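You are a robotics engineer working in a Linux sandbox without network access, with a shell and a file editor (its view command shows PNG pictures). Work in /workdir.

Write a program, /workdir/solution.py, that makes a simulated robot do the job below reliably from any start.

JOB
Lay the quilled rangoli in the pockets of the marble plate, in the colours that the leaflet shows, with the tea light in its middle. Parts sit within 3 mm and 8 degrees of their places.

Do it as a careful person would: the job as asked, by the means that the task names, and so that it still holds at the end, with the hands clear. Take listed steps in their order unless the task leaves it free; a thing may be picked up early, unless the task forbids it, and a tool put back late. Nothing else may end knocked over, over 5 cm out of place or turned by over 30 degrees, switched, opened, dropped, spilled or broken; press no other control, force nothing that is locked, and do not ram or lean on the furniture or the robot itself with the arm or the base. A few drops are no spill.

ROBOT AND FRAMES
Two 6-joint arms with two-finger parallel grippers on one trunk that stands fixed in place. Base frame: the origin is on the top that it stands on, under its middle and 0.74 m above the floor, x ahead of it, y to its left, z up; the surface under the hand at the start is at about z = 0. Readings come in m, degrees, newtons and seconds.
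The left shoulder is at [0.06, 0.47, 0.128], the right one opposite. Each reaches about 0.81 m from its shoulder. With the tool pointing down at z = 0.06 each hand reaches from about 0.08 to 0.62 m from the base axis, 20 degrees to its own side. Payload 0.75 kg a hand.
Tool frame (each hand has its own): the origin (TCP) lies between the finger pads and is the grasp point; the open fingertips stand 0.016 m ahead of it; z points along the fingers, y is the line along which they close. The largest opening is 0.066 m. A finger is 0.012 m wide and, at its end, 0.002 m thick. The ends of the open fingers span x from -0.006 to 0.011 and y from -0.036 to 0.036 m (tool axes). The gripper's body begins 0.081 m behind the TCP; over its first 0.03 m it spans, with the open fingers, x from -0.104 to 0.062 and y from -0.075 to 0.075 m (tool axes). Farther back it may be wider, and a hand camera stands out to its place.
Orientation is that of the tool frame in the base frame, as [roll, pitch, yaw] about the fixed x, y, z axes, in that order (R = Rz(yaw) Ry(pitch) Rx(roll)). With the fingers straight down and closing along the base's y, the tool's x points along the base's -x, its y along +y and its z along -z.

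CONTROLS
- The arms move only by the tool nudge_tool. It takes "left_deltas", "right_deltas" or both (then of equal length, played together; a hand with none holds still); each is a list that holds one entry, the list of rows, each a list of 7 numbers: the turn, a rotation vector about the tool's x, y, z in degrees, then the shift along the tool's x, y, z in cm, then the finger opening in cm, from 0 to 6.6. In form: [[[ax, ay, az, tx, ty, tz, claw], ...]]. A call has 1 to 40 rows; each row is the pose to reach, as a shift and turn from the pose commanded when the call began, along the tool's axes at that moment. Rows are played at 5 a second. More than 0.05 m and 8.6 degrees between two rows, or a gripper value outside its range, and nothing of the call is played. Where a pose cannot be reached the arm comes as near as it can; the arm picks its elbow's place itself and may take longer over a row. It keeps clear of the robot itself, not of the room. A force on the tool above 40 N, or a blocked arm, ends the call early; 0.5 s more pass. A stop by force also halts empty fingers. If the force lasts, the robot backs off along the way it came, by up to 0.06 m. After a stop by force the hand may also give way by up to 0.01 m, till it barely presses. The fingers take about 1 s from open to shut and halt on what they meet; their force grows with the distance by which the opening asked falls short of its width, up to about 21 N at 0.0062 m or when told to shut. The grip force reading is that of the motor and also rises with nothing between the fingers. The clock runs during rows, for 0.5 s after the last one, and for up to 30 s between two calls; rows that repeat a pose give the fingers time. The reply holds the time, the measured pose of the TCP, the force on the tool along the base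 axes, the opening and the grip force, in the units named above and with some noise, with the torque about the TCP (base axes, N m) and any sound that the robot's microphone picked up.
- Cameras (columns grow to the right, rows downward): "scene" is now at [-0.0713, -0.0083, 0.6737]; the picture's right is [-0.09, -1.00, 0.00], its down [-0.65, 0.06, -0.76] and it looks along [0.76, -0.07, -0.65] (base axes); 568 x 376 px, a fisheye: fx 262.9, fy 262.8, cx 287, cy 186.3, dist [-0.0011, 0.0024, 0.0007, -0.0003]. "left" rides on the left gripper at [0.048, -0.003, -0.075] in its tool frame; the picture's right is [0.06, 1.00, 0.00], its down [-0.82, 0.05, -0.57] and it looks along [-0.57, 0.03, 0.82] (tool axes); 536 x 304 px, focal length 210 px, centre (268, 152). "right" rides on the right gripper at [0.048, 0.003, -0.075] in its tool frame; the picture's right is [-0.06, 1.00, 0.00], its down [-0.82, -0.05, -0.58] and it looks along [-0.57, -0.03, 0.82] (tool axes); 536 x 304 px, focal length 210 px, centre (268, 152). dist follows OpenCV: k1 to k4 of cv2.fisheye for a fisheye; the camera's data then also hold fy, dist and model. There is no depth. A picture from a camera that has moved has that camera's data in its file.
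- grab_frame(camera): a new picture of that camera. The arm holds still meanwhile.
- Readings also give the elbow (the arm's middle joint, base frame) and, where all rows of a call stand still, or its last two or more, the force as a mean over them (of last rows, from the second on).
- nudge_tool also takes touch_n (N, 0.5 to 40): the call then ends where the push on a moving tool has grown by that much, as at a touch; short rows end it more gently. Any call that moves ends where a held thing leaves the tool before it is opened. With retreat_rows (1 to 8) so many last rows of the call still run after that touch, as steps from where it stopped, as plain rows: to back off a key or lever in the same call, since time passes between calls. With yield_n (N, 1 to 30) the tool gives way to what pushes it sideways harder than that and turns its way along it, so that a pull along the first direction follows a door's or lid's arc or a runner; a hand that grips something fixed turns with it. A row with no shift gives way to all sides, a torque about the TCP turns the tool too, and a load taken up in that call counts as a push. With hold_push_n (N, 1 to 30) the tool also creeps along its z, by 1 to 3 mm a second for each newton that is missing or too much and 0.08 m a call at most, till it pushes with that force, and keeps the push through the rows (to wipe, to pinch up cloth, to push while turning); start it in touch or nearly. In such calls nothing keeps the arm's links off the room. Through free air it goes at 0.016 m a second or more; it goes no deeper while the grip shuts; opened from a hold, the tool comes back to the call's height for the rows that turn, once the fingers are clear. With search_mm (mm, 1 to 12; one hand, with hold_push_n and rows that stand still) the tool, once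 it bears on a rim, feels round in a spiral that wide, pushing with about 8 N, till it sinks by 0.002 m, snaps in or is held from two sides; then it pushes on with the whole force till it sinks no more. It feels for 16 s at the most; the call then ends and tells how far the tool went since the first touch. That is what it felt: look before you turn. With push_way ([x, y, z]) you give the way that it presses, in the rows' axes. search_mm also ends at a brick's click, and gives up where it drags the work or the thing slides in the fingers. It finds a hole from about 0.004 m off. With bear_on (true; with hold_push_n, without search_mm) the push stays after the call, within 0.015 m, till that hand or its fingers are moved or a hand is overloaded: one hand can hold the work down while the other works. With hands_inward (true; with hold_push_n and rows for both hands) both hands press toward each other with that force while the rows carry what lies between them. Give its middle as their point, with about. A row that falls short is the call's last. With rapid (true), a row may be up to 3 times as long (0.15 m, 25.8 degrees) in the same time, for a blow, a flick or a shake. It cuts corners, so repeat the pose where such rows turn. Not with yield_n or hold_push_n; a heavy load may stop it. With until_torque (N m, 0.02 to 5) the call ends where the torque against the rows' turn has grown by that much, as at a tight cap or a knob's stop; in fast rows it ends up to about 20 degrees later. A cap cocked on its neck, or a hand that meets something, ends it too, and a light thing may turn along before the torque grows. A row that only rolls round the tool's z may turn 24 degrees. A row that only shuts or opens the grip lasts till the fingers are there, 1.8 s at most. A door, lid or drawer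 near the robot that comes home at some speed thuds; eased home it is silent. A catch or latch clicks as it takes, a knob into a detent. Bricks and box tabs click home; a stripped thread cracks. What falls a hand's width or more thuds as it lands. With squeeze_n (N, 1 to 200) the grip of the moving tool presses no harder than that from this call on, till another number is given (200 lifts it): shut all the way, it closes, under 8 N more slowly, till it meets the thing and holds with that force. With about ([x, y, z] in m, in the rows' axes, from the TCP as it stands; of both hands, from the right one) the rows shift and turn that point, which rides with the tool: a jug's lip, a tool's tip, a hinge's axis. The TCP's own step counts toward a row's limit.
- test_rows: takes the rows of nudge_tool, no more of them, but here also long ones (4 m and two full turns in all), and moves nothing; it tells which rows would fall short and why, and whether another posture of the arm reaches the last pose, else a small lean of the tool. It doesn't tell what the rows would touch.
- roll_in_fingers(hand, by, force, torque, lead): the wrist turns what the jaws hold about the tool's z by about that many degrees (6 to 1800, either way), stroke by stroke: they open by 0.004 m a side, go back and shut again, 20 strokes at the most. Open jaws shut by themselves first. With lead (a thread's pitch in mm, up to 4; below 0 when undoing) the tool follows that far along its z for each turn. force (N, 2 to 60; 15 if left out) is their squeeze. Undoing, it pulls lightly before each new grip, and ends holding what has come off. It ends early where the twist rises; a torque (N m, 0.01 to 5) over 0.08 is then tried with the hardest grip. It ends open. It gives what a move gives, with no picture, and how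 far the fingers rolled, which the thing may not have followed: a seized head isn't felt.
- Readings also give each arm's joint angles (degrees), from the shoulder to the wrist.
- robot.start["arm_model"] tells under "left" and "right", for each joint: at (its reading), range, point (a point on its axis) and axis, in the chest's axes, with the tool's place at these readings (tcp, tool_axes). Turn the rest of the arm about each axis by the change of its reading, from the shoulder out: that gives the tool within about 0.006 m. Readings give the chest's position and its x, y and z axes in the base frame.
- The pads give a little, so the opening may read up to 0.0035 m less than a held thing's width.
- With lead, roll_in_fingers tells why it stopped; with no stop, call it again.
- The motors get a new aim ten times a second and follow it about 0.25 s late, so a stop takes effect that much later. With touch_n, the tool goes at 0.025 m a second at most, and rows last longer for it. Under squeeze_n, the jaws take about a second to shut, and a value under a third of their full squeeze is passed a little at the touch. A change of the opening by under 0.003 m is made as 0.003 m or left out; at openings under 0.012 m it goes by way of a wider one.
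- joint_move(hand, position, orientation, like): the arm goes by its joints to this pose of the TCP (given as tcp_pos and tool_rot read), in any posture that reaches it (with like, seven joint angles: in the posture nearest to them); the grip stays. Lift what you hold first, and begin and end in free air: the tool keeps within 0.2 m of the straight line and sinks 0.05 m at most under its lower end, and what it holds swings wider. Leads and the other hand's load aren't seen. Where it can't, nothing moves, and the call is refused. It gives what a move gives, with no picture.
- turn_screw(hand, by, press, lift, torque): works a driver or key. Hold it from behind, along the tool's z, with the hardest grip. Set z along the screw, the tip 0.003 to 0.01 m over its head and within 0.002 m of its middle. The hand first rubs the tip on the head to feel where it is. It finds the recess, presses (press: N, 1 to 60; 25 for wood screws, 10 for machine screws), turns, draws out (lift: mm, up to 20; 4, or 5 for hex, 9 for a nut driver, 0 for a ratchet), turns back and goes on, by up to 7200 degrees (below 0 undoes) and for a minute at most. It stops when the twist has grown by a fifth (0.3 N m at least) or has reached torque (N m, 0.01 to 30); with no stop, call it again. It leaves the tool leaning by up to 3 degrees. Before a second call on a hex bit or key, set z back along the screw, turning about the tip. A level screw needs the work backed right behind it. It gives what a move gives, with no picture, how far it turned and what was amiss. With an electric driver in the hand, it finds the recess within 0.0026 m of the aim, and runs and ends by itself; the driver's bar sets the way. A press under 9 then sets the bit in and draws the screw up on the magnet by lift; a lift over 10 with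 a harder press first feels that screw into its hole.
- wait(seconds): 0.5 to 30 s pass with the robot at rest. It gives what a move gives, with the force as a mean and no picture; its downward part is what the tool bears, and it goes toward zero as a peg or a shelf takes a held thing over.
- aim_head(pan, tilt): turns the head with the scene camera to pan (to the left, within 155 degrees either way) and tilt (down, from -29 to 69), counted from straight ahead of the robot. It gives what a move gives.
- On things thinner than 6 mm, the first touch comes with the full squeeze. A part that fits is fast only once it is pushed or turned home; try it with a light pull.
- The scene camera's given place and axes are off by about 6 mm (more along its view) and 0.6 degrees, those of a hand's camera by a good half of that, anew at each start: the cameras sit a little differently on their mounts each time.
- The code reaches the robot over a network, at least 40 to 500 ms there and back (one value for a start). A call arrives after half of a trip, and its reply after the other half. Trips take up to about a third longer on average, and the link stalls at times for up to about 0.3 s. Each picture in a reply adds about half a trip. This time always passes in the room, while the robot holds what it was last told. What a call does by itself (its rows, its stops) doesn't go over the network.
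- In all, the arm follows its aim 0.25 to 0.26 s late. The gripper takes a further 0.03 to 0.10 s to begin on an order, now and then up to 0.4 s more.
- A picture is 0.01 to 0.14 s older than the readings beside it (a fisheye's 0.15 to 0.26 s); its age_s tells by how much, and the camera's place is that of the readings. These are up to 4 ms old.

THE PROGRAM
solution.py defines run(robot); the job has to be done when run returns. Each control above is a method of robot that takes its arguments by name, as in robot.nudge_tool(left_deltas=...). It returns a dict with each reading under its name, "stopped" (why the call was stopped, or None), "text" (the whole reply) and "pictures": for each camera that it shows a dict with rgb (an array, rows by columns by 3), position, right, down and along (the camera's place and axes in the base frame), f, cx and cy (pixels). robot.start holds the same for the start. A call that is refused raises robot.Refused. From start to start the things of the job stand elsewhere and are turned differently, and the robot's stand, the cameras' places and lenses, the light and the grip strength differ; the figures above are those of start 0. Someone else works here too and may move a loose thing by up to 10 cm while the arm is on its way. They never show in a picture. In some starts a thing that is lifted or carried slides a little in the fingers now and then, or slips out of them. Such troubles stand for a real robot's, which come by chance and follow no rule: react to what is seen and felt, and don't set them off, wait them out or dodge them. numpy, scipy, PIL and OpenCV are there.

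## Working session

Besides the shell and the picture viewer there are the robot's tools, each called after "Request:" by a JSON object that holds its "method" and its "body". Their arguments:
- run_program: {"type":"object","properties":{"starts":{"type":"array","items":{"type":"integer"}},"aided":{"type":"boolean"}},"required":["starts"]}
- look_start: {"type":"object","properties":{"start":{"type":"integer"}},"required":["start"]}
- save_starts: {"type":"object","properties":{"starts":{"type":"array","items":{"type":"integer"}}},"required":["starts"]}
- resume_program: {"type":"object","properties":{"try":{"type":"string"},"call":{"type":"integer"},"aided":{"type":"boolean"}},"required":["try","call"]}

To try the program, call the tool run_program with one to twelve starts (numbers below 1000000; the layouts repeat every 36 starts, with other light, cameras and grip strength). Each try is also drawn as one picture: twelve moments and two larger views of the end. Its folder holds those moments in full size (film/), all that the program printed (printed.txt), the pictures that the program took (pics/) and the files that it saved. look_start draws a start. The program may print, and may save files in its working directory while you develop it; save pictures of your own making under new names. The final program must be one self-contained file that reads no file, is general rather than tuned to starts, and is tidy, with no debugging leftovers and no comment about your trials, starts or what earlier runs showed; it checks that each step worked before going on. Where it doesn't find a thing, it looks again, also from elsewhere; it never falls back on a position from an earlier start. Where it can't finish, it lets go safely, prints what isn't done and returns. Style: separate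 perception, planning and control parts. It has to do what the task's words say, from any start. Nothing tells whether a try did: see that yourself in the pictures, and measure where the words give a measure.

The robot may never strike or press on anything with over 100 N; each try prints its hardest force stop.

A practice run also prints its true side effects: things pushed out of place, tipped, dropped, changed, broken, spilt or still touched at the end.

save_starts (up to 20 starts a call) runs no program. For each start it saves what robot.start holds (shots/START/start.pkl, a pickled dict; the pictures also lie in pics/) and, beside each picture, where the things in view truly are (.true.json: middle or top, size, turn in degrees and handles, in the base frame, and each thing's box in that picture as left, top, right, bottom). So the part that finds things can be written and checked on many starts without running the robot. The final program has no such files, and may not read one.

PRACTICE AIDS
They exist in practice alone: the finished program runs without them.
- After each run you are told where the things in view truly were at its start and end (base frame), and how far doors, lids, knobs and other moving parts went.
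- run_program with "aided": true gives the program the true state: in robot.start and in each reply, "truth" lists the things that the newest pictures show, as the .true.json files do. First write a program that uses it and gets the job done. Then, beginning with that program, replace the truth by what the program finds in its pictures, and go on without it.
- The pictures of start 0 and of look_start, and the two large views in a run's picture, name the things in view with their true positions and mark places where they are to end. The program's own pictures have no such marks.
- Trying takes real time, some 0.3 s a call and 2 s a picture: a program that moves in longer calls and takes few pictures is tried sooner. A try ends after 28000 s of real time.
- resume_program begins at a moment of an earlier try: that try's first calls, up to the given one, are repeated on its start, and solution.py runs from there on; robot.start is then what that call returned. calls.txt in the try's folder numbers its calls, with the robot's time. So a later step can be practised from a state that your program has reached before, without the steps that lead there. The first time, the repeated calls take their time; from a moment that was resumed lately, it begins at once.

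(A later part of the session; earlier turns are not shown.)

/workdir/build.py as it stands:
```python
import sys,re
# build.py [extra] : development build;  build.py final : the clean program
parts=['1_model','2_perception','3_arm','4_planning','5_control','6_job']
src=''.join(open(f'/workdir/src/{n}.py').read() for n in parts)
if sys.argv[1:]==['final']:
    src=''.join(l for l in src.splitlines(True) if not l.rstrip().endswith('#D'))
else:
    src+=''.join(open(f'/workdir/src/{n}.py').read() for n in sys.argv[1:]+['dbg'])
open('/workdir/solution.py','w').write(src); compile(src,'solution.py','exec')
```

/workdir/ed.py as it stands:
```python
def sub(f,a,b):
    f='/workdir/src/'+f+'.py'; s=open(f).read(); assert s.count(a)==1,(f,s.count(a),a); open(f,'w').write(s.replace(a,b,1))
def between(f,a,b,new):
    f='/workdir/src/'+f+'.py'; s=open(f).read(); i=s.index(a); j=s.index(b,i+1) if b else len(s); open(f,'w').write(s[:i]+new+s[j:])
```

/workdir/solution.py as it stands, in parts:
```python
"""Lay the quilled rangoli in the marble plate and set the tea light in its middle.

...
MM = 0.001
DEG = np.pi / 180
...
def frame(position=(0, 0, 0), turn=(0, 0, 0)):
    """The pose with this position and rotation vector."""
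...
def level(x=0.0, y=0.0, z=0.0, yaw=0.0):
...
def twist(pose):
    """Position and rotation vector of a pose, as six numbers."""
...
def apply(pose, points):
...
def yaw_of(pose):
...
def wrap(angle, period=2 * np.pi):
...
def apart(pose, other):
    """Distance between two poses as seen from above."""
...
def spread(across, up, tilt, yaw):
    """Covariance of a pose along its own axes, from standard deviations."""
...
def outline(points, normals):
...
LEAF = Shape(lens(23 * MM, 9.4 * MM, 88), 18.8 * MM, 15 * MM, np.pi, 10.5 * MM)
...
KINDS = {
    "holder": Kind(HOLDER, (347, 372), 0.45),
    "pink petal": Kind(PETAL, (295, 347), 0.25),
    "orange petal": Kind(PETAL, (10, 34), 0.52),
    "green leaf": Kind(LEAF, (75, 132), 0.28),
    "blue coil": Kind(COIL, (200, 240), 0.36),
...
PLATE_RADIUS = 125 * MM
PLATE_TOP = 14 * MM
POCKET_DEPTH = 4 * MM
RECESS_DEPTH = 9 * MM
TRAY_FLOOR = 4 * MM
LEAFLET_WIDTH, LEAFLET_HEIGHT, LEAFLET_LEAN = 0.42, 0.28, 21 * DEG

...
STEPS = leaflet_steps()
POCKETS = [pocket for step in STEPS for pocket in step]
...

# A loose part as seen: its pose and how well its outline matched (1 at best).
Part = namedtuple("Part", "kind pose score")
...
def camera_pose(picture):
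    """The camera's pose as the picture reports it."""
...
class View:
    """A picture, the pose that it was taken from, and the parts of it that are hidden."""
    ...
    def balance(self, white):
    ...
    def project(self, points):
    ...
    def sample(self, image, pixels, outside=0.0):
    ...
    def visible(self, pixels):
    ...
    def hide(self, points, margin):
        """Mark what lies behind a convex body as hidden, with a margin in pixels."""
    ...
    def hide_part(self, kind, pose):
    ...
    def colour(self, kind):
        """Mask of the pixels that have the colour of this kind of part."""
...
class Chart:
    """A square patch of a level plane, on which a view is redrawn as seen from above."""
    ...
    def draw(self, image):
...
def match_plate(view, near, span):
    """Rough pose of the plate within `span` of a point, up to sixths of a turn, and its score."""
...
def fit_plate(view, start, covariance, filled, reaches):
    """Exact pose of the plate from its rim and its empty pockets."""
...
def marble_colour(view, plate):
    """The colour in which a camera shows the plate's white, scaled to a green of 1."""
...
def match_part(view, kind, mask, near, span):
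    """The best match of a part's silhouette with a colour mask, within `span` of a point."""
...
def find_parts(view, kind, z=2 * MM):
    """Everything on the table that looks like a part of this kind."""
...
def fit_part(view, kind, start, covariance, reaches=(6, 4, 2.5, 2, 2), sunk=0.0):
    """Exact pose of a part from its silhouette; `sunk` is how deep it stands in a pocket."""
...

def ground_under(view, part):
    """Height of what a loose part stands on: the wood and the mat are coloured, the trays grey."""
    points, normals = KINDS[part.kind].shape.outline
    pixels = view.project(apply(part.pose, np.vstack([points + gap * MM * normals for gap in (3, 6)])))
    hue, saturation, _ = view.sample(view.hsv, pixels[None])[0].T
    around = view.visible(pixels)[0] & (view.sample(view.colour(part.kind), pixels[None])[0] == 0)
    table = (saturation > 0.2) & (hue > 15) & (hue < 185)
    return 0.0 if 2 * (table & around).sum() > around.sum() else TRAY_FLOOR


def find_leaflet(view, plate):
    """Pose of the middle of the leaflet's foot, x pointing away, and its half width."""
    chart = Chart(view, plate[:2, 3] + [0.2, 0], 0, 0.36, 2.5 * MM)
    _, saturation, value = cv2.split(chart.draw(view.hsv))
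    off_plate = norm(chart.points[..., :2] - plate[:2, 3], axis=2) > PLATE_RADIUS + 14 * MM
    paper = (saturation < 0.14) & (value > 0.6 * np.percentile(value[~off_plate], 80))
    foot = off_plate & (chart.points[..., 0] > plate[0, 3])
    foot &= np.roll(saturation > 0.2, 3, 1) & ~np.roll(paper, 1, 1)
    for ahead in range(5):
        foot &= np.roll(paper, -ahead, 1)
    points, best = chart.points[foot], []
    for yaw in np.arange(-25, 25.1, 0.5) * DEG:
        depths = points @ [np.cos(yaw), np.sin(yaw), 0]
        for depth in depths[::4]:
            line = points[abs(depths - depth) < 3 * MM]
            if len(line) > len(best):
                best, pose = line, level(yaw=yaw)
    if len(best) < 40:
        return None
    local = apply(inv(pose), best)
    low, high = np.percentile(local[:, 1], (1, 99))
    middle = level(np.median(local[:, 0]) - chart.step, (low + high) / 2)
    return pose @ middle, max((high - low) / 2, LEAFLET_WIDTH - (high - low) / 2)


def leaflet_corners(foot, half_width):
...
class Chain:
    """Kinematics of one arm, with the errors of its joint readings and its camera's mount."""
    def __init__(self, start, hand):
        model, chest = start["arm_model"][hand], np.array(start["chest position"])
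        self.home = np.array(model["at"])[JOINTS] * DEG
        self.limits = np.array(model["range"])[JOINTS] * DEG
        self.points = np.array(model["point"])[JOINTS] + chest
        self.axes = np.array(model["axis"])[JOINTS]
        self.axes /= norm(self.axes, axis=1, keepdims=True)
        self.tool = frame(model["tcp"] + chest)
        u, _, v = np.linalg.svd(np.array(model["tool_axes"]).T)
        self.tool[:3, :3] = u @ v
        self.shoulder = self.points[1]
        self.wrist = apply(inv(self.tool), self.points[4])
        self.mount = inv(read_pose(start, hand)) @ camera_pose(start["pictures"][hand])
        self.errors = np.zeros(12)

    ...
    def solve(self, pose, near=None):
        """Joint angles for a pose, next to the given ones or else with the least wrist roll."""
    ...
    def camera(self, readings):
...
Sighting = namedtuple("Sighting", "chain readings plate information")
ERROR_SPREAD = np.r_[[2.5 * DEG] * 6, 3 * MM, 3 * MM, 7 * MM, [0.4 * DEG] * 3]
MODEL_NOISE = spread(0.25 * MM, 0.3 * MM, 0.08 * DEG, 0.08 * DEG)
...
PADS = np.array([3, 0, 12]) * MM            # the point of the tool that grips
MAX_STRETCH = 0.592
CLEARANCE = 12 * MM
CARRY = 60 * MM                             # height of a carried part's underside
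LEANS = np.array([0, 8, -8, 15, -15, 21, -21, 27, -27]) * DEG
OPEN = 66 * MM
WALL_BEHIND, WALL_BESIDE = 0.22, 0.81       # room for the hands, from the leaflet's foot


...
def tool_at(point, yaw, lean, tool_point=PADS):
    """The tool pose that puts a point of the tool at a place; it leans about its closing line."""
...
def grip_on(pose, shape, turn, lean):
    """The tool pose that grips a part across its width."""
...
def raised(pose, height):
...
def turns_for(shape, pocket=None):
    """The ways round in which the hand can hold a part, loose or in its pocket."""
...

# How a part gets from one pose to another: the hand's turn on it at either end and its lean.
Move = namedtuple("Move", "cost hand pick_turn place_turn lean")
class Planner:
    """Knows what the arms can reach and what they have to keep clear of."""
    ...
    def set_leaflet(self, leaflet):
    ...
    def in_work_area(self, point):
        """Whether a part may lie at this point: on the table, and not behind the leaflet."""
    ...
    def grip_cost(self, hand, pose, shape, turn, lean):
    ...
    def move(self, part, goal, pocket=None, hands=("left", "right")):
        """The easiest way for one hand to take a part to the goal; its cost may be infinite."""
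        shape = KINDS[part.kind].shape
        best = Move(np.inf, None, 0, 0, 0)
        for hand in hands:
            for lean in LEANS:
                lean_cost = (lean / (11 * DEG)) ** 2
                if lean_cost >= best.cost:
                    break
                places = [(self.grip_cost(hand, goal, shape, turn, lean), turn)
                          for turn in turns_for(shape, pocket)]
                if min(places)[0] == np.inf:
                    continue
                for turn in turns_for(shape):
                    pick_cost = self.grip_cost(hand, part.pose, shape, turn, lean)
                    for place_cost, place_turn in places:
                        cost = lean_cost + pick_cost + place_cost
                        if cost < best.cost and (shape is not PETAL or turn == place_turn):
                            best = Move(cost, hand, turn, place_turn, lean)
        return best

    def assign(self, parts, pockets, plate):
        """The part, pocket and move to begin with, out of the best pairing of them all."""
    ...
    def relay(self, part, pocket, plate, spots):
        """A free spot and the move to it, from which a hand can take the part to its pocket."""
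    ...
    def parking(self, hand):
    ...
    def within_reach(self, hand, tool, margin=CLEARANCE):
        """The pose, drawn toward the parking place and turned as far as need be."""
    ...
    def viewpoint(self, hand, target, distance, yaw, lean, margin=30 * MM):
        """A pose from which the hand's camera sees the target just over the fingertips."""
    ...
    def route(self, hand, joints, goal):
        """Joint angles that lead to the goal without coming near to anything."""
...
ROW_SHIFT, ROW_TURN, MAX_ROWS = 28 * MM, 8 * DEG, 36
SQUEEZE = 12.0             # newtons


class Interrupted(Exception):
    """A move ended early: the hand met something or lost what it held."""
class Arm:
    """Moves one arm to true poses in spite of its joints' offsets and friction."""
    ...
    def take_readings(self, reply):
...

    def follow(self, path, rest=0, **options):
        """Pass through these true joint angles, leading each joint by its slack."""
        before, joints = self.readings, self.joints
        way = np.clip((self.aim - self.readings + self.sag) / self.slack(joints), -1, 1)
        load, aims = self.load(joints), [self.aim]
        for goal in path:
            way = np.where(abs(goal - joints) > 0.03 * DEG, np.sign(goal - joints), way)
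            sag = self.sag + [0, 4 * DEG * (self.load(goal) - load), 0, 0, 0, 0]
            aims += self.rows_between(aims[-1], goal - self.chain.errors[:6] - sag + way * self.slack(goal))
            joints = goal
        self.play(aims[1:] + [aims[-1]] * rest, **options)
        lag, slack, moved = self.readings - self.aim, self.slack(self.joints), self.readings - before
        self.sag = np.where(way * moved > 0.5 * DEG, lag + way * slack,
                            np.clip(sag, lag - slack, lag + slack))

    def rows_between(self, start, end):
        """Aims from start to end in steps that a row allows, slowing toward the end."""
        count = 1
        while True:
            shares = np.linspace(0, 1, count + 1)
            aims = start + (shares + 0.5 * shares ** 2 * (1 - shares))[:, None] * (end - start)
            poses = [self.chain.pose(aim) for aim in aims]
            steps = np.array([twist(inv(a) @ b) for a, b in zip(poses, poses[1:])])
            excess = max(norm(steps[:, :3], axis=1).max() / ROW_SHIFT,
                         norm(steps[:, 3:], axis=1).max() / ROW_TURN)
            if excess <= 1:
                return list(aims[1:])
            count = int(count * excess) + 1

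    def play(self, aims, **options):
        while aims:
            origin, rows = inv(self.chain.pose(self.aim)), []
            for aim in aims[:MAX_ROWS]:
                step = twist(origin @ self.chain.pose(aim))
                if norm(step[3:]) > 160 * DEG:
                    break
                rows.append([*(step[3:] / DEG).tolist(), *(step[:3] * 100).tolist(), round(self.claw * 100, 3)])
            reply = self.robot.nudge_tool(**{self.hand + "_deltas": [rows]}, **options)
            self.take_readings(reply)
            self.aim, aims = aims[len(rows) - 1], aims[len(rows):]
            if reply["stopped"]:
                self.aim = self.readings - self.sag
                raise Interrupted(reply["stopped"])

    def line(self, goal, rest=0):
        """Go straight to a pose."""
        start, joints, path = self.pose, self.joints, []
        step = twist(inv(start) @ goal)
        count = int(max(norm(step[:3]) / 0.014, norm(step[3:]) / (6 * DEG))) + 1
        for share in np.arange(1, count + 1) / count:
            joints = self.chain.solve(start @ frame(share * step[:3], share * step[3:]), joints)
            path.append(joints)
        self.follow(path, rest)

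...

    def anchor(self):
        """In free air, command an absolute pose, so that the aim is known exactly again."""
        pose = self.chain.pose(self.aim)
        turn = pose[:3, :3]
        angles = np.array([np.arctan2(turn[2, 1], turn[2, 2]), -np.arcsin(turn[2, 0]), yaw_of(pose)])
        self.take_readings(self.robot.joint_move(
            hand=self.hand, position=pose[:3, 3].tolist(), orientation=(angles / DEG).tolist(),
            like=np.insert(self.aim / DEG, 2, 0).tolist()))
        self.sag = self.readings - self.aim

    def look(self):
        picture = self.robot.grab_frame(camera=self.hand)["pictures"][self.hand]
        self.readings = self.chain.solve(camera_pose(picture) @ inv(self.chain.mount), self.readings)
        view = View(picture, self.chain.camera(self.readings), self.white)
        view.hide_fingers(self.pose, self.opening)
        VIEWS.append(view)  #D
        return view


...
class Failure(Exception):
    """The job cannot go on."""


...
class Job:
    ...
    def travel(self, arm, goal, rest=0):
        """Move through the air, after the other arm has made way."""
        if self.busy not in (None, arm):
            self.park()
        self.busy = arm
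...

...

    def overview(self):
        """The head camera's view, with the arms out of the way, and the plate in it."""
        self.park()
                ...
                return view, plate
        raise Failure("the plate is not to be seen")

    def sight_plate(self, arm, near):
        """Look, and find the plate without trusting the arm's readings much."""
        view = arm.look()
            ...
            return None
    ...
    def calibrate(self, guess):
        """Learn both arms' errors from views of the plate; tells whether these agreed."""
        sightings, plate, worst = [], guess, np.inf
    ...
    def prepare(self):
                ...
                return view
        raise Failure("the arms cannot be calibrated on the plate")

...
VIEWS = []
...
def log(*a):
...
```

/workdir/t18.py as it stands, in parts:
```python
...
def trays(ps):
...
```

View /workdir/v/a.png

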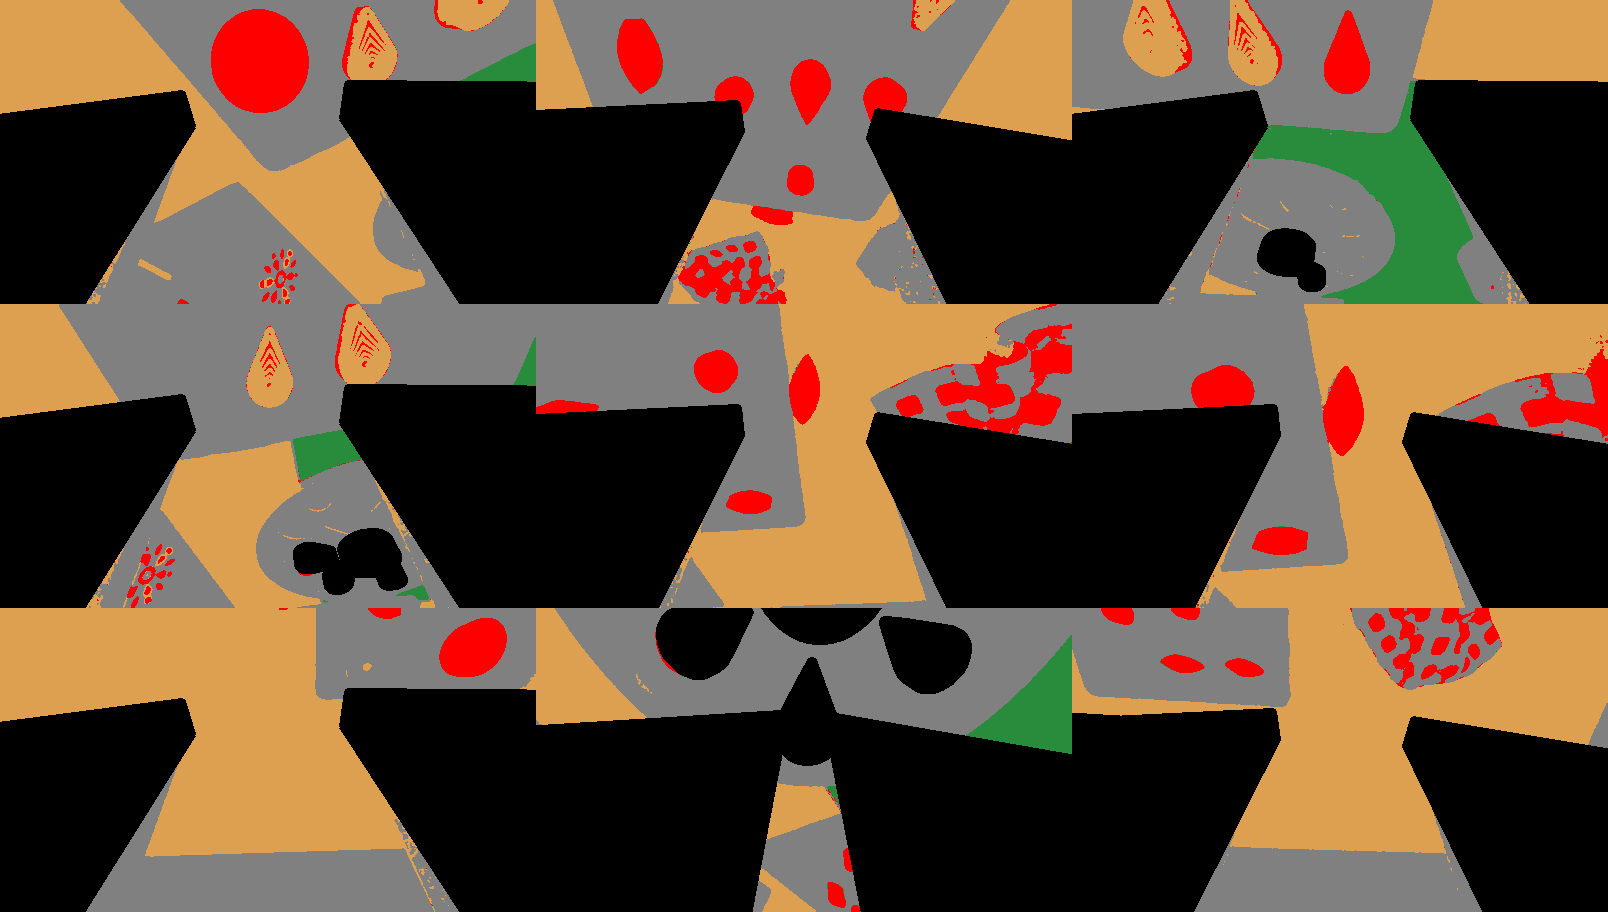

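```bash
cd /workdir && cp -r src src_c2 && cat > e1.py <<'E'
from ed import *
sub('1_model','TRAY_FLOOR = 4 * MM\n','TRAY_FLOOR, TRAY_RIM = 4 * MM, 12 * MM\n')
between('1_model','# A loose part as seen',None,'''# A loose part as seen: its pose, how well its outline matched (1 at best) and, once it has been
# seen from close by, the points around it where a finger cannot go down.
Part = namedtuple("Part", "kind pose score crowd", defaults=[None])


def on_plate(pose, plate):
    return apart(pose, plate) < PLATE_RADIUS
''')
between('2_perception','def ground_under','def find_leaflet','''def seat_error(view, kind, found, seat):
    """How far a part's top seems to lie from where it would if the part were seated."""
    shape = KINDS[kind].shape
    top = shape.outline.points + [0, 0, shape.height]
    shifts = view.project(apply(found, top)) - view.project(apply(seat, top))
    return norm(shifts, axis=1).max() * apply(inv(view.pose) @ seat, top)[:, 2].mean() / view.focal[0]


def colour_share(view, kind, pose):
    """The share of the visible top of a part at this pose that has the part's colour."""
    shape = KINDS[kind].shape
    rings = np.vstack([shape.outline.points * scale for scale in (0.6, 0.75, 0.9)])
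    pixels = view.project(apply(pose, rings + [0, 0, shape.height]))
    seen = view.visible(pixels)[0]
    return view.sample(view.colour(kind), pixels[None])[0][seen].mean() if seen.mean() > 0.6 else np.nan


def surfaces(view):
    """Masks of the bare table, which is wood or mat, and of what is grey like the trays."""
    hue, saturation, _ = cv2.split(view.hsv)
    table = (abs(saturation - 0.33) < 0.18) & ((abs(hue - 36) < 10) | (abs(hue - 160) < 22))
    return table, ~table & (saturation < 0.25)


def ground_under(view, part):
    """Height of what a loose part stands on, the table or a tray."""
    points, normals = KINDS[part.kind].shape.outline
    around = np.vstack([points + gap * MM * normals for gap in (3, 6)])
    pixels = view.project(apply(part.pose, around))
    table, tray = (view.sample(mask, pixels[None])[0] @ view.visible(pixels)[0]
                   for mask in surfaces(view))
    return 0.0 if table > tray else TRAY_FLOOR


def crowd_around(view, part):
    """The points near a loose part that are not the flat ground it stands on."""
    ground = part.pose[2, 3]
    view.hide_part(part.kind, part.pose)
    chart = Chart(view, part.pose[:2, 3], ground + 10 * MM, 60 * MM, MM)

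    def solid(mask):
        return cv2.morphologyEx((mask & chart.seen).astype(np.uint8), cv2.MORPH_OPEN, np.ones((3, 3)))

    table, grey = (chart.draw(mask) > 0.5 for mask in surfaces(view))
    if ground < TRAY_FLOOR / 2:
        taken = solid(~table)
    elif ground < 2 * TRAY_FLOOR:
        rim = cv2.dilate(solid(table), cv2.getStructuringElement(cv2.MORPH_ELLIPSE, (11, 11)))
        taken = solid(~grey) | rim
    else:
        taken = solid(~grey & ~table)
    return chart.points[taken > 0]


def is_bare(view, spot, radius):
    """Whether the table is seen to be bare around a spot."""
    chart = Chart(view, spot, 0, radius, 3 * MM)
    return (chart.draw(surfaces(view)[0]) * chart.seen).mean() > 0.96


''')

sub('4_planning','''OPEN = 66 * MM
''','''OPEN = 66 * MM
FINGER_ROOM = 8.5 * MM                      # what a finger needs beside a part
''')
sub('4_planning','''# How a part gets from''','''def room_beside(part, turn):
    """The free width beside a loose part, where the fingers go down at this turn."""
    if part.crowd is None:
        return np.inf
    along, across, _ = apply(inv(part.pose @ level(yaw=turn)), part.crowd).T
    return abs(across[abs(along) < 9 * MM]).min(initial=np.inf) - KINDS[part.kind].shape.width / 2


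def way_out(part):
    """The short shift that takes a part farthest from what crowds it."""
    points = apply(part.pose, KINDS[part.kind].shape.outline.points[::4])[:, None, :2]

    def gap(shift):
        return sum(norm(points + share * shift - part.crowd[::3, :2], axis=2).min() for share in (0.5, 1))

    angles = np.arange(0, 360, 20) * DEG
    return level(*max(16 * MM * np.c_[np.cos(angles), np.sin(angles)], key=gap))


# How a part gets from''')
sub('4_planning','''                    pick_cost = self.grip_cost(hand, part.pose, shape, turn, lean)
''','''                    pick_cost = self.grip_cost(hand, part.pose, shape, turn, lean) + cramped
''')
sub('4_planning','''                for turn in turns_for(shape):
                    pick_cost''','''                for turn, cramped in picks:
                    pick_cost''')
sub('4_planning','''        best = Move(np.inf, None, 0, 0, 0)
        for hand in hands:''','''        best = Move(np.inf, None, 0, 0, 0)
        picks = [(turn, np.interp(room_beside(part, turn) - FINGER_ROOM, (0, MM, 6 * MM), (8, 2, 0)))
                 for turn in turns_for(shape)]
        for hand in hands:''')

between('5_control','    def follow(','    def rows_between','''    def follow(self, path, rest=0, touching=False):
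        """Pass through these true joint angles, leading each joint by its slack.

        In free air, what the joints then trail by tells how far they sag.
        """
        before, joints = self.readings, self.joints
        way = np.clip((self.aim - self.readings + self.sag) / self.slack(joints), -1, 1)
        load, aims = self.load(joints), [self.aim]
        for goal in path:
            way = np.where(abs(goal - joints) > 0.03 * DEG, np.sign(goal - joints), way)
            sag = self.sag + [0, 4 * DEG * (self.load(goal) - load), 0, 0, 0, 0]
            lead = way * self.slack(goal) - sag
            aims += self.rows_between(aims[-1], goal - self.chain.errors[:6] + lead)
            joints = goal
        self.play(aims[1:] + [aims[-1]] * rest)
        if not touching:
            lag, slack = self.readings - self.aim, self.slack(self.joints)
            self.sag = np.where(way * (self.readings - before) > 0.5 * DEG, lag + way * slack,
                                np.clip(sag, lag - slack, lag + slack))

''')
sub('5_control','self.aim = self.readings - self.sag\n','self.aim = self.readings\n')
between('5_control','    def line(','    def anchor','''    def trace(self, poses, rest=0, touching=False):
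        """Pass through poses that lie close together."""
        path = [self.joints]
        for pose in poses:
            path.append(self.chain.solve(pose, path[-1]))
        self.follow(path[1:], rest, touching)

    def line(self, goal, rest=0, touching=False):
        """Go straight to a pose."""
        step = twist(inv(self.pose) @ goal)
        count = int(max(norm(step[:3]) / 0.014, norm(step[3:]) / (6 * DEG))) + 1
        shares = np.arange(1, count + 1) / count
        self.trace([self.pose @ frame(s * step[:3], s * step[3:]) for s in shares], rest, touching)

    def settle(self, goal, across, up, tries=4):
        """Go to a pose and correct until the hand is near enough; False if it is held up."""
        for attempt in range(tries):
            self.line(goal, STILL)
            miss = self.pose[:3, 3] - goal[:3, 3]
            log('    settle', miss * 1000)  #D
            if attempt and miss[2] > up + 1.5 * MM:
                return False
            if norm(miss[:2]) < across and abs(miss[2]) < up:
                break
        return True

    def set_claw(self, opening):
        self.claw = min(opening, OPEN)
        self.play([self.aim], squeeze_n=SQUEEZE)

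    def holds(self, shape):
        """Whether the shut fingers stand as far apart as this shape is wide."""
        return self.claw == 0 and -3.5 * MM < self.opening - shape.width < 1.2 * MM

''')
sub('5_control','''SQUEEZE = 12.0             # newtons
''','''STILL = 3                  # rows after which the hand has come to rest
SQUEEZE = 12.0             # newtons
''')
sub('5_control','''        self.readings = self.chain.solve(camera_pose(picture) @ inv(self.chain.mount), self.readings)
''','')
sub('5_control','''    def look(self):
''','''    def look(self):
        """A view from the hand's camera; the hand has to be at rest."""
''')
sub('5_control','''        self.take_readings(self.robot.joint_move(
            hand=self.hand, position=pose[:3, 3].tolist(), orientation=(angles / DEG).tolist(),
            like=np.insert(self.aim / DEG, 2, 0).tolist()))
''','''        try:
            self.take_readings(self.robot.joint_move(
                hand=self.hand, position=pose[:3, 3].tolist(), orientation=(angles / DEG).tolist(),
                like=np.insert(self.aim / DEG, 2, 0).tolist()))
        except self.robot.Refused:
            return
''')
E
python3 e1.py
cat > src/6_job.py <<'E'


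# ------------------------------------------------------------------------------- the job

class Failure(Exception):
    """The job cannot go on."""


ROUGH = spread(8 * MM, 10 * MM, 3 * DEG, 3 * DEG)
WIDE_SEARCH = (10, 7, 5, 3, 2, 1.5, 1.5)
# Views of the plate for calibrating: distance, turn from the arm's direction, lean.
CALIBRATION_VIEWS = [(0.27, 0, 0), (0.24, 85, 15), (0.17, 40, -15), (0.17, -40, 20), (0.22, -90, -10)]
# Spots of the table's left half to look at for parts; those of the right half mirror them.
NEAR_SPOTS = [(0.24, 0.5), (0.42, 0.48), (0.4, 0.26), (0.2, 0.26)]
FAR_SPOTS = [(0.13, 0.05), (0.28, 0.05), (0.43, 0.05), (0.52, 0.38), (0.45, 0.66), (0.25, 0.68)]
RELAY_SPOTS = [(x, y) for y in (0, 0.06, -0.06, 0.12, -0.12, 0.18, -0.18) for x in (0.17, 0.125)]


class Bench:
    """Both arms and what their cameras and the head's have found out about the table."""

    def __init__(self, robot):
        self.robot = robot
        self.chains = {hand: Chain(robot.start, hand) for hand in ("left", "right")}
        self.arms = {hand: Arm(robot, hand, chain) for hand, chain in self.chains.items()}
        self.planner = Planner(self.chains)
        self.busy = None           # the arm that is not parked
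        self.plate = None
        self.filled = []           # pockets that hold their part
        self.loose = []            # parts seen lying about
        self.mistaken = []         # sightings that were no part on a closer look

    def travel(self, arm, goal, rest=0):
        """Move through the air, after the other arm has made way."""
        if self.busy not in (None, arm):
            self.park()
        self.busy = arm
        arm.follow(self.planner.route(arm.hand, arm.joints, goal), rest)

    def rise(self, arm, height=CARRY):
        """Take the hand straight up until its fingertips are that high."""
        way = height + 6 * MM - apply(arm.pose, TIPS)[2]
        if way > 3 * MM:
            arm.line(self.planner.within_reach(arm.hand, raised(arm.pose, way)))

    def park(self):
        if self.busy:
            self.travel(self.busy, self.planner.parking(self.busy.hand))
        self.busy = None

    def arm_for(self, spot):
        """The arm on the spot's side; near the middle, the one that is out already."""
        if self.busy and abs(spot[1]) < 0.08:
            return self.busy
        return self.arms["left" if spot[1] > 0 else "right"]

    def hide_filled(self, view):
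        for pocket in self.filled:
            view.hide_part(pocket.kind, self.plate @ pocket.seat)

    def overview(self):
        """The head camera's view, with the arms out of the way, and the plate in it."""
        self.park()
        for pan, tilt in ((0, 55), (0, 45), (20, 60), (-20, 60)):
            self.robot.aim_head(pan=pan, tilt=tilt)
            self.robot.wait(seconds=0.5)
            picture = self.robot.grab_frame(camera="scene")["pictures"]["scene"]
            view = View(picture, camera_pose(picture))
            VIEWS.append(view)  #D
            score, plate = match_plate(view, (0.3, 0), 0.24)
            log('overview', score, twist(plate) * U)  #D
            if score > 0.45:
                view.balance(marble_colour(view, plate))
                return view, plate
        raise Failure("the plate is not to be seen")

    def sight_plate(self, arm, near):
        """Look, and find the plate without trusting the arm's readings much."""
        view = arm.look()
        _, rough = match_plate(view, near[:2, 3], 0.07)
        rough = level(*rough[:3, 3], yaw_of(near) + wrap(yaw_of(rough) - yaw_of(near), 60 * DEG))
        for pocket in self.filled:
            view.hide_part(pocket.kind, rough @ pocket.seat)
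        fit = fit_plate(view, rough, ROUGH, self.filled, WIDE_SEARCH)
        log('sight', arm.hand, fit.count, fit.share, fit.swell, twist(inv(near) @ fit.pose) * U)  #D
        if fit.count < 60 or fit.share < 0.6:
            return None
        if not self.filled:
            arm.white = marble_colour(view, fit.pose)
        return Sighting(arm.chain, arm.readings, inv(view.pose) @ fit.pose, fit.information)

    def plate_view(self, arm, plate, distance, turn, lean):
        way = plate[:3, 3] - arm.chain.shoulder
        return self.planner.viewpoint(arm.hand, plate[:3, 3], distance,
                                      np.arctan2(way[1], way[0]) + turn * DEG, lean * DEG, 45 * MM)

    def calibrate(self, guess):
        """Learn both arms' errors from views of the plate; tells whether these agreed."""
        chains, sightings, plate = list(self.chains.values()), [], guess
        for arm in self.arms.values():
            way = guess[:3, 3] - arm.chain.shoulder
            heading = np.arctan2(way[1], way[0])
            aside = guess[:3, 3] - way * [1, 1, 0] * (1 - 0.3 / norm(way[:2]))
            views = [self.plate_view(arm, guess, *view) for view in CALIBRATION_VIEWS]
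            views += [tool_at(aside + [0, 0, 0.2], heading - 60 * DEG, 0),
                      tool_at(aside + [0, 0, 0.1], heading, 0)]
            for pose in views:
                self.travel(arm, self.planner.within_reach(arm.hand, pose, 30 * MM), STILL + 1)
                sighting = self.sight_plate(arm, plate)
                if sighting:
                    sightings.append(sighting)
                    plate, worst = calibrate(chains, sightings, guess)
                    if worst > 3 * MM:
                        return False
            if sum(s.chain is arm.chain for s in sightings) < 4:
                return False
        log('calib', worst * 1000, twist(plate) * U, *[c.errors / ERROR_SPREAD for c in self.chains.values()])  #D
        self.plate = plate
        return True

    def prepare(self):
        """Park the arms, find plate and leaflet, and calibrate while the plate lies still."""
        for arm in self.arms.values():
            arm.line(self.planner.parking(arm.hand))
            arm.anchor()
        view, seen = self.overview()
        for _ in range(5):
            self.planner.set_leaflet(find_leaflet(view, seen))
            agreed, before = self.calibrate(seen), seen
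            if not agreed:
                for chain in self.chains.values():
                    chain.errors = np.zeros(12)
            view, seen = self.overview()
            if agreed and apart(seen, before) < 7 * MM:
                view.pose = level(*(self.plate - seen)[:2, 3]) @ view.pose
                self.planner.set_leaflet(find_leaflet(view, self.plate))
                return
        raise Failure("the arms cannot be calibrated on the plate")

    def see_plate(self, view):
        """The plate's pose as this close view shows it; None if it is not where it was."""
        self.hide_filled(view)
        fit = fit_plate(view, self.plate, 16 * MODEL_NOISE, self.filled, (8, 5, 3, 2, 1.5, 1.5))
        log('plate', fit.count, fit.share, fit.swell, twist(inv(self.plate) @ fit.pose) * U)  #D
        if fit.count < 15 or fit.share < 0.75:
            return None
        self.plate = level(*fit.pose[:2, 3], PLATE_TOP, yaw_of(fit.pose))
        return fit.pose

    def find_plate_again(self):
        """Find the plate after it was moved; the colours laid so far tell its turn."""
        view, seen = self.overview()
        turn = wrap(yaw_of(self.plate) - yaw_of(seen), 60 * DEG)
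        nearest = level(*seen[:3, 3], yaw_of(self.plate) - turn)
        plate = max((nearest, nearest @ level(yaw=np.copysign(60 * DEG, turn))), key=lambda pose: round(
            np.nansum([colour_share(view, p.kind, pose @ p.seat) for p in self.filled[1:]])))
        arm = self.arm_for(plate[:2, 3])
        for view in CALIBRATION_VIEWS:
            self.travel(arm, self.plate_view(arm, plate, *view), STILL)
            sighting = self.sight_plate(arm, plate)
            if sighting:
                plate = arm.chain.camera(sighting.readings) @ sighting.plate
                break
        self.plate = level(*plate[:2, 3], PLATE_TOP, yaw_of(plate))

    def note(self, part):
        """Keep a part in mind, in place of earlier sightings of it."""
        self.forget(part)
        self.loose.append(part)

    def forget(self, part):
        self.loose = [old for old in self.loose if not same_part(old, part)]

    def look_for_parts(self, arm, spot, turn=0.0):
        """Look down on a spot of the table; notes and gives the loose parts that are new."""
        arm.claw = OPEN
        self.travel(arm, self.planner.viewpoint(arm.hand, (*spot, 0), 0.3, turn, 16 * DEG), STILL)
        view, new = arm.look(), []
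        self.hide_filled(view)
        view.hide(leaflet_corners(*self.planner.leaflet), 2)
        for kind in {pocket.kind for pocket in POCKETS if pocket not in self.filled}:
            for part in find_parts(view, kind):
                twins = [old for old in self.loose + self.mistaken if same_part(old, part)]
                if self.planner.in_work_area(part.pose[:3, 3]) and all(t.score < part.score for t in twins):
                    self.note(part)
                    new += [] if twins else [part]
        log('looked', spot, *[f'{p.kind} {p.score:.2f}@{p.pose[0,3]:.3f},{p.pose[1,3]:.3f}' for p in new])  #D
        return new

    def survey(self, spots, turn=0.0, wanted=None):
        """Look at spots on both sides, or only until a new part of the wanted kind shows."""
        for arm in sorted(self.arms.values(), key=lambda arm: arm is not self.busy):
            side = np.sign(arm.chain.shoulder[1])
            for x, y in spots:
                new = self.look_for_parts(arm, (x, y * side), turn * side)
                if any(part.kind == wanted and part.score > LIKELY for part in new):
                    return

    def search_near(self, kind, pose):
        """Look for a part that was moved or fell, around the place where it last was."""
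        arm = self.busy or self.arm_for(pose[:2, 3])
        for ahead in (0.04, 0.14, -0.06):
            new = self.look_for_parts(arm, (max(pose[0, 3] + ahead, 0.13), pose[1, 3]))
            if any(part.kind == kind and part.score > LIKELY for part in new):
                return

    def candidates(self, kind, count):
        """The loose parts of a kind to use next; one that lies on the plate has to go first."""
        def known(least):
            parts = [part for part in self.loose if part.kind == kind and part.score > least]
            parts.sort(key=lambda part: -part.score)
            return [part for part in parts if on_plate(part.pose, self.plate)][:1] or parts[:count]

        for spots, turn in ((NEAR_SPOTS + FAR_SPOTS, 0), (NEAR_SPOTS + FAR_SPOTS, -70 * DEG)):
            if known(0):
                break
            self.survey(spots, turn, kind)
        return known(LIKELY) or known(0)[:1]

    def inspect(self, arm, part, covariance=None):
        """Find a loose part in a close view; gives it and its pose's covariance, or None twice."""
        view, shape = arm.look(), KINDS[part.kind].shape
        self.hide_filled(view)
        rough = match_part(view, part.kind, view.colour(part.kind), part.pose[:3, 3], 20 * MM)
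        start = part.pose
        if covariance is None or apart(rough.pose, part.pose) > 4 * MM:
            laid = on_plate(rough.pose, self.plate)
            ground = PLATE_TOP - MM if laid else ground_under(view, rough)
            rough = match_part(view, part.kind, view.colour(part.kind),
                               np.r_[rough.pose[:2, 3], ground], 10 * MM)
            start = rough.pose
            covariance = spread(4 * MM, (1.5 if laid else 0.4) * MM, 0.2 * DEG,
                                10 * DEG if shape.period else DEG)
        fit = fit_part(view, part.kind, start, covariance)
        log('inspect', part.kind, rough.score, fit.count, fit.share, fit.swell, twist(fit.pose) * U)  #D
        if rough.score < 0.65 or fit.share < 0.6:
            return None, None
        found = Part(part.kind, fit.pose, rough.score)
        others = [(self.plate @ pocket.seat, pocket.kind) for pocket in self.filled]
        others += [(old.pose, old.kind) for old in self.loose if old.score > LIKELY]
        outlines = [apply(pose, KINDS[kind].shape.outline.points) for pose, kind in others
                    if 18 * MM < apart(pose, fit.pose) < 0.09]
        crowd = np.vstack([crowd_around(view, found), *outlines])
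        drift = spread(0.15 * MM, 0.15 * MM, 0, 0.1 * DEG)
        return found._replace(crowd=crowd), inv(inv(covariance) + fit.information) + drift


LIKELY = 0.63              # a sighting with this score is a part almost for sure


def same_part(one, other):
    return one.kind == other.kind and apart(one.pose, other.pose) < 22 * MM


# A part in the hand: as it lay before, its pose in the tool's frame, and the move under way.
Load = namedtuple("Load", "part held move")


class Job:
    """Takes the parts to their pockets one by one, and mends what goes wrong on the way."""

    def __init__(self, robot):
        self.bench = Bench(robot)
        self.planner = self.bench.planner
        self.load = None

    def close_in(self, arm, part, move):
        """Lower the open hand over a part in two looks; gives the part if the move still suits."""
        bench, shape, planned, covariance = self.bench, KINDS[part.kind].shape, part, None
        bench.forget(part)
        arm.claw = OPEN
        for height, go in ((CARRY, bench.travel), (18 * MM, Arm.line)):
            tool = grip_on(part.pose, shape, move.pick_turn, move.lean)
            go(arm, self.planner.within_reach(arm.hand, raised(tool, height)), STILL)
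            part, covariance = bench.inspect(arm, part, covariance)
            if part is None:
                bench.rise(arm)
                if planned.score < LIKELY:
                    bench.mistaken.append(planned._replace(score=LIKELY))
                else:
                    bench.search_near(planned.kind, planned.pose)
                return None
            turned = wrap(yaw_of(part.pose) - yaw_of(planned.pose))
            if shape is LEAF and abs(turned) > 90 * DEG:
                part, turned = part._replace(pose=part.pose @ level(yaw=np.pi)), wrap(turned, np.pi)
                covariance = covariance * np.outer(*[[-1, -1, 1, -1, -1, 1]] * 2)
            cramped = planned.crowd is None and room_beside(part, move.pick_turn) < FINGER_ROOM + 2 * MM
            log('room', room_beside(part, move.pick_turn) * 1000)  #D
            if cramped or abs(turned) > 20 * DEG or apart(part.pose, planned.pose) > 15 * MM:
                bench.note(part)
                bench.rise(arm)
                return None
        return part

    def grip(self, arm, shape, tool, gap):
        """Lower the fingers beside a part and shut them; tells whether they hold it."""
        arm.claw = min(shape.width + 2 * gap, OPEN)
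        arm.settle(raised(tool, 12 * MM), gap / 4, 3 * MM, 3)
        if arm.settle(tool, 1.2 * MM, 0.7 * MM):
            arm.set_claw(0)
        log('grip', arm.opening * 1000, twist(inv(tool) @ arm.pose) * U)  #D
        return arm.holds(shape)

    def let_go(self, arm, shape):
        arm.set_claw(shape.width + 12 * MM)
        self.load = None
        arm.line(raised(arm.pose, 16 * MM))

    def draw_clear(self, arm, part, move):
        """Pinch a part above the tray's rim and slide it to where the fingers have room."""
        shape = KINDS[part.kind].shape
        tool = grip_on(part.pose, shape, move.pick_turn, 0)
        height = max(TRAY_RIM + MM - apply(tool, TIPS)[2], 0)
        for _ in range(4):
            if self.grip(arm, shape, raised(tool, height), 6 * MM):
                shift = way_out(part)
                arm.line(shift @ arm.pose, STILL)
                part = part._replace(pose=shift @ part.pose)
                self.let_go(arm, shape)
                break
            height += 0.8 * MM * np.sign(arm.opening - shape.width)
            self.let_go(arm, shape)
        self.bench.note(part._replace(crowd=None))

    def pick(self, part, move):
        """Grip a loose part and lift it; tells whether it is in the hand."""
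        arm, shape = self.bench.arms[move.hand], KINDS[part.kind].shape
        part = self.close_in(arm, part, move)
        if part is None:
            return False
        room = room_beside(part, move.pick_turn)
        tool = grip_on(part.pose, shape, move.pick_turn, move.lean)
        if room < FINGER_ROOM and not on_plate(part.pose, self.bench.plate):
            self.draw_clear(arm, part, move)
        elif self.grip(arm, shape, tool, np.clip(room - 5.5 * MM, 3 * MM, 7 * MM)):
            held = inv(arm.pose) @ part.pose
            held[1, 3] = 0
            self.load = Load(part, held, move)
        else:
            self.let_go(arm, shape)
            self.bench.note(part._replace(crowd=None))
        self.bench.rise(arm)
        if self.load and not arm.holds(shape):
            raise Interrupted("the part has left the fingers")
        return self.load is not None

    def put_down(self, arm, goal, turn):
        """Set the part in the hand down on open ground."""
        part, held, move = self.load
        shape = KINDS[part.kind].shape
        tool = grip_on(goal, shape, turn, move.lean)
        self.bench.travel(arm, self.planner.within_reach(arm.hand, raised(tool, CARRY)))
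        arm.settle(raised(tool, 6 * MM), 2 * MM, 2 * MM, 2)
        arm.line(raised(tool, -MM), STILL, touching=True)
        self.let_go(arm, shape)
        self.bench.note(Part(part.kind, goal, part.score))
        self.bench.rise(arm)

    def put_back(self, arm):
        self.bench.rise(arm)
        self.put_down(arm, self.load.part.pose, self.load.move.pick_turn)

    def line_up(self, arm, pocket):
        """Look at the part in the hand and at its pocket; gives the seat, or None."""
        part, held, _ = self.load
        view, shape = arm.look(), KINDS[part.kind].shape
        slip = spread(1.5 * MM, 0.5 * MM, DEG, 4 * DEG if shape.period else 0.1 * DEG)
        fit = fit_part(view, part.kind, arm.pose @ held, slip, (12, 8, 5, 3, 2, 2))
        log('held', fit.count, fit.share, fit.swell, twist(inv(arm.pose @ held) @ fit.pose) * U, 'y', (inv(arm.pose) @ fit.pose)[1, 3] * 1000, 'w', arm.opening * 1000)  #D
        if not arm.holds(shape):
            raise Interrupted("the part has left the fingers")
        if fit.share > 0.5:
            self.load = self.load._replace(held=inv(arm.pose) @ fit.pose)
        view.hide_part(part.kind, arm.pose @ self.load.held)
        seat = self.see_seat(view, pocket)
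        if seat is None:
            return None
        turn = yaw_of(inv(seat) @ arm.pose @ self.load.held)
        return seat @ level(yaw=turn - (wrap(turn, shape.period) if shape.period else 0))

    def see_seat(self, view, pocket):
        """Where a view shows a pocket's floor; the tea light's is found from the holder."""
        hidden = view.hidden.copy()
        plate = self.bench.see_plate(view)
        view.hidden = hidden
        if plate is None or pocket.edge:
            return None if plate is None else plate @ pocket.seat
        seat = plate @ POCKETS[0].seat
        fit = fit_part(view, "holder", seat, spread(0.6 * MM, 0.1 * MM, 0.1 * DEG, 0.1 * DEG),
                       sunk=POCKET_DEPTH)
        log('holder', fit.count, fit.share, fit.swell, twist(inv(seat) @ fit.pose) * U)  #D
        return fit.pose @ inv(POCKETS[0].seat) @ pocket.seat

    def insert(self, arm, seat, depth):
        """Lower the part into its pocket, circling on the edge if need be; gives its height."""
        tool = seat @ inv(self.load.held)

        def offset():
            return twist(inv(seat) @ arm.pose @ self.load.held)

        arm.line(raised(tool, depth + 7 * MM), STILL)
        log('  down', offset() * U)  #D
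        for height in (3.5 * MM, 2 * MM, 1.5 * MM):
            arm.line(raised(tool, min(offset()[2], depth + height)), STILL)
            log('  trim', offset() * U)  #D
            if norm(offset()[:2]) < 0.4 * MM and offset()[2] < depth + 3 * MM:
                break
        pressed = raised(seat, depth - 4.5 * MM)
        arm.line(pressed @ inv(self.load.held), STILL, touching=True)
        log('  press', offset() * U)  #D
        for radius in (0.8 * MM, 1.4 * MM, 2 * MM, 2.6 * MM):
            if offset()[2] < depth - 3 * MM:
                break
            angles = np.linspace(0, 2 * np.pi, 12, endpoint=False)
            ring = [level(radius * np.cos(a), radius * np.sin(a), -radius, 1.5 * DEG * np.sin(2 * a))
                    for a in angles] + [level(z=-radius)]
            arm.trace([pressed @ step @ inv(self.load.held) for step in ring], STILL, touching=True)
            log('  circle', offset() * U)  #D
        if MM < offset()[2] < depth - 3 * MM:
            arm.line(raised(tool, -MM), STILL, touching=True)
            log('  home', offset() * U)  #D
        return offset()[2]

    def check(self, arm, pocket):
        """Look aslant at the part just laid; it counts as laid only if it sits in its pocket."""
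        bench, kind = self.bench, pocket.kind
        arm.claw = OPEN
        if kind == "tea light":
            bench.rise(arm, 65 * MM)
        back = level(*(35 * MM * arm.pose[:2, 0]), 12 * MM)
        arm.line(self.planner.within_reach(arm.hand, back @ arm.pose), STILL)
        view = arm.look()
        bench.filled.append(pocket)
        seat = self.see_seat(view, pocket)
        bench.filled.remove(pocket)
        if seat is None:
            bench.rise(arm)
            bench.find_plate_again()
            return bench.search_near(kind, bench.plate @ pocket.seat)
        shape = KINDS[kind].shape
        fit = fit_part(view, kind, seat, spread(2 * MM, MM, DEG, 4 * DEG if shape.period else 0.1 * DEG),
                       (8, 6, 4, 2.5, 2, 2), pocket.depth)
        error = seat_error(view, kind, fit.pose, seat)
        log('CHECK', kind, fit.count, fit.share, fit.swell, twist(inv(seat) @ fit.pose) * U, 'error', error * 1000)  #D
        bench.rise(arm)
        if fit.share > 0.6 and error < 9 * MM:
            bench.filled.append(pocket)
        else:
            bench.note(Part(kind, raised(fit.pose, pocket.depth), 1.0))

    def place(self, arm, pocket):
        """Lay the part in the hand in its pocket."""
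        bench, move, shape = self.bench, self.load.move, KINDS[pocket.kind].shape
        tool = grip_on(bench.plate @ pocket.seat, shape, move.place_turn, move.lean)
        hover = raised(tool, pocket.depth + 17 * MM)
        bench.travel(arm, self.planner.within_reach(arm.hand, raised(hover, 30 * MM)))
        for _ in range(3):
            arm.line(hover, STILL)
            seat = self.line_up(arm, pocket)
            if seat is None:
                self.put_back(arm)
                return bench.find_plate_again()
            height = self.insert(arm, seat, pocket.depth)
            if height < 1.5 * MM:
                break
            if height > pocket.depth + 1.5 * MM:
                self.load = self.load._replace(held=self.load.held @ level(z=pocket.depth - height))
        self.let_go(arm, shape)
        self.check(arm, pocket)

    def transfer(self, parts, pockets):
        """Take one of the parts to one of the pockets, or to where a hand can take it on."""
        bench = self.bench
        part, pocket, move = self.planner.assign(parts, pockets, bench.plate)
        stopover = None
        if move.hand is None:
            view, _ = bench.overview()
            spots = [spot for spot in RELAY_SPOTS if is_bare(view, spot, 36 * MM)]
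            stopover, move = self.planner.relay(part, pocket, bench.plate, spots[:6])
        log('==', part.kind, part.pose[:3, 3] * 1000, 'pocket', POCKETS.index(pocket), move.hand, move.cost, move.lean / DEG, 'relay' * (stopover is not None))  #D
        if move.hand is None:
            bench.forget(part)
            bench.mistaken.append(part._replace(score=1.0))
        elif self.pick(part, move):
            if stopover is None:
                self.place(bench.arms[move.hand], pocket)
            else:
                self.put_down(bench.arms[move.hand], stopover, move.place_turn)

    def recover(self, kind):
        """After an interrupted move: get clear, and set down or find what was in the hand."""
        bench, arm = self.bench, self.bench.busy
        for _ in range(3):
            try:
                if self.load and not arm.holds(KINDS[self.load.part.kind].shape):
                    self.load = None
                if not self.load and arm.claw == 0:
                    arm.set_claw(arm.opening + 15 * MM)
                where = arm.pose
                bench.rise(arm, CARRY + 15 * MM)
                arm.anchor()
                return self.put_back(arm) if self.load else bench.search_near(kind, where)
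            except Interrupted:
                continue
        raise Failure("the arm keeps being stopped")

    def do_step(self, step):
        kind = step[0].kind
        for _ in range(8 + 4 * len(step)):
            pockets = [pocket for pocket in step if pocket not in self.bench.filled]
            try:
                parts = pockets and self.bench.candidates(kind, len(pockets))
                if not parts:
                    return
                self.transfer(parts, pockets)
            except Interrupted as stop:
                log('INTERRUPTED', stop, self.bench.busy.opening * 1000, self.bench.busy.pose[:3, 3] * 1000)  #D
                self.recover(kind)

    def do(self):
        self.bench.prepare()
        self.bench.survey(NEAR_SPOTS)
        for step in STEPS:
            if step[0].edge or POCKETS[0] in self.bench.filled:
                self.do_step(step)
        self.bench.park()


def run(robot):
    job = Job(robot)
    job.do()
    print("missing:", [pocket.kind for pocket in POCKETS if pocket not in job.bench.filled])
E
python3 - <<'E'
import sys; sys.path.insert(0,'/workdir')
from ed import *
sub('4_planning','''MAX_STRETCH = 0.592''','''TIPS = np.array([3, 0, 16]) * MM
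MAX_STRETCH = 0.592''')
E
python3 build.py && python3 -m pyflakes solution.py 2>/dev/null | head
```

```text
(no output)
```

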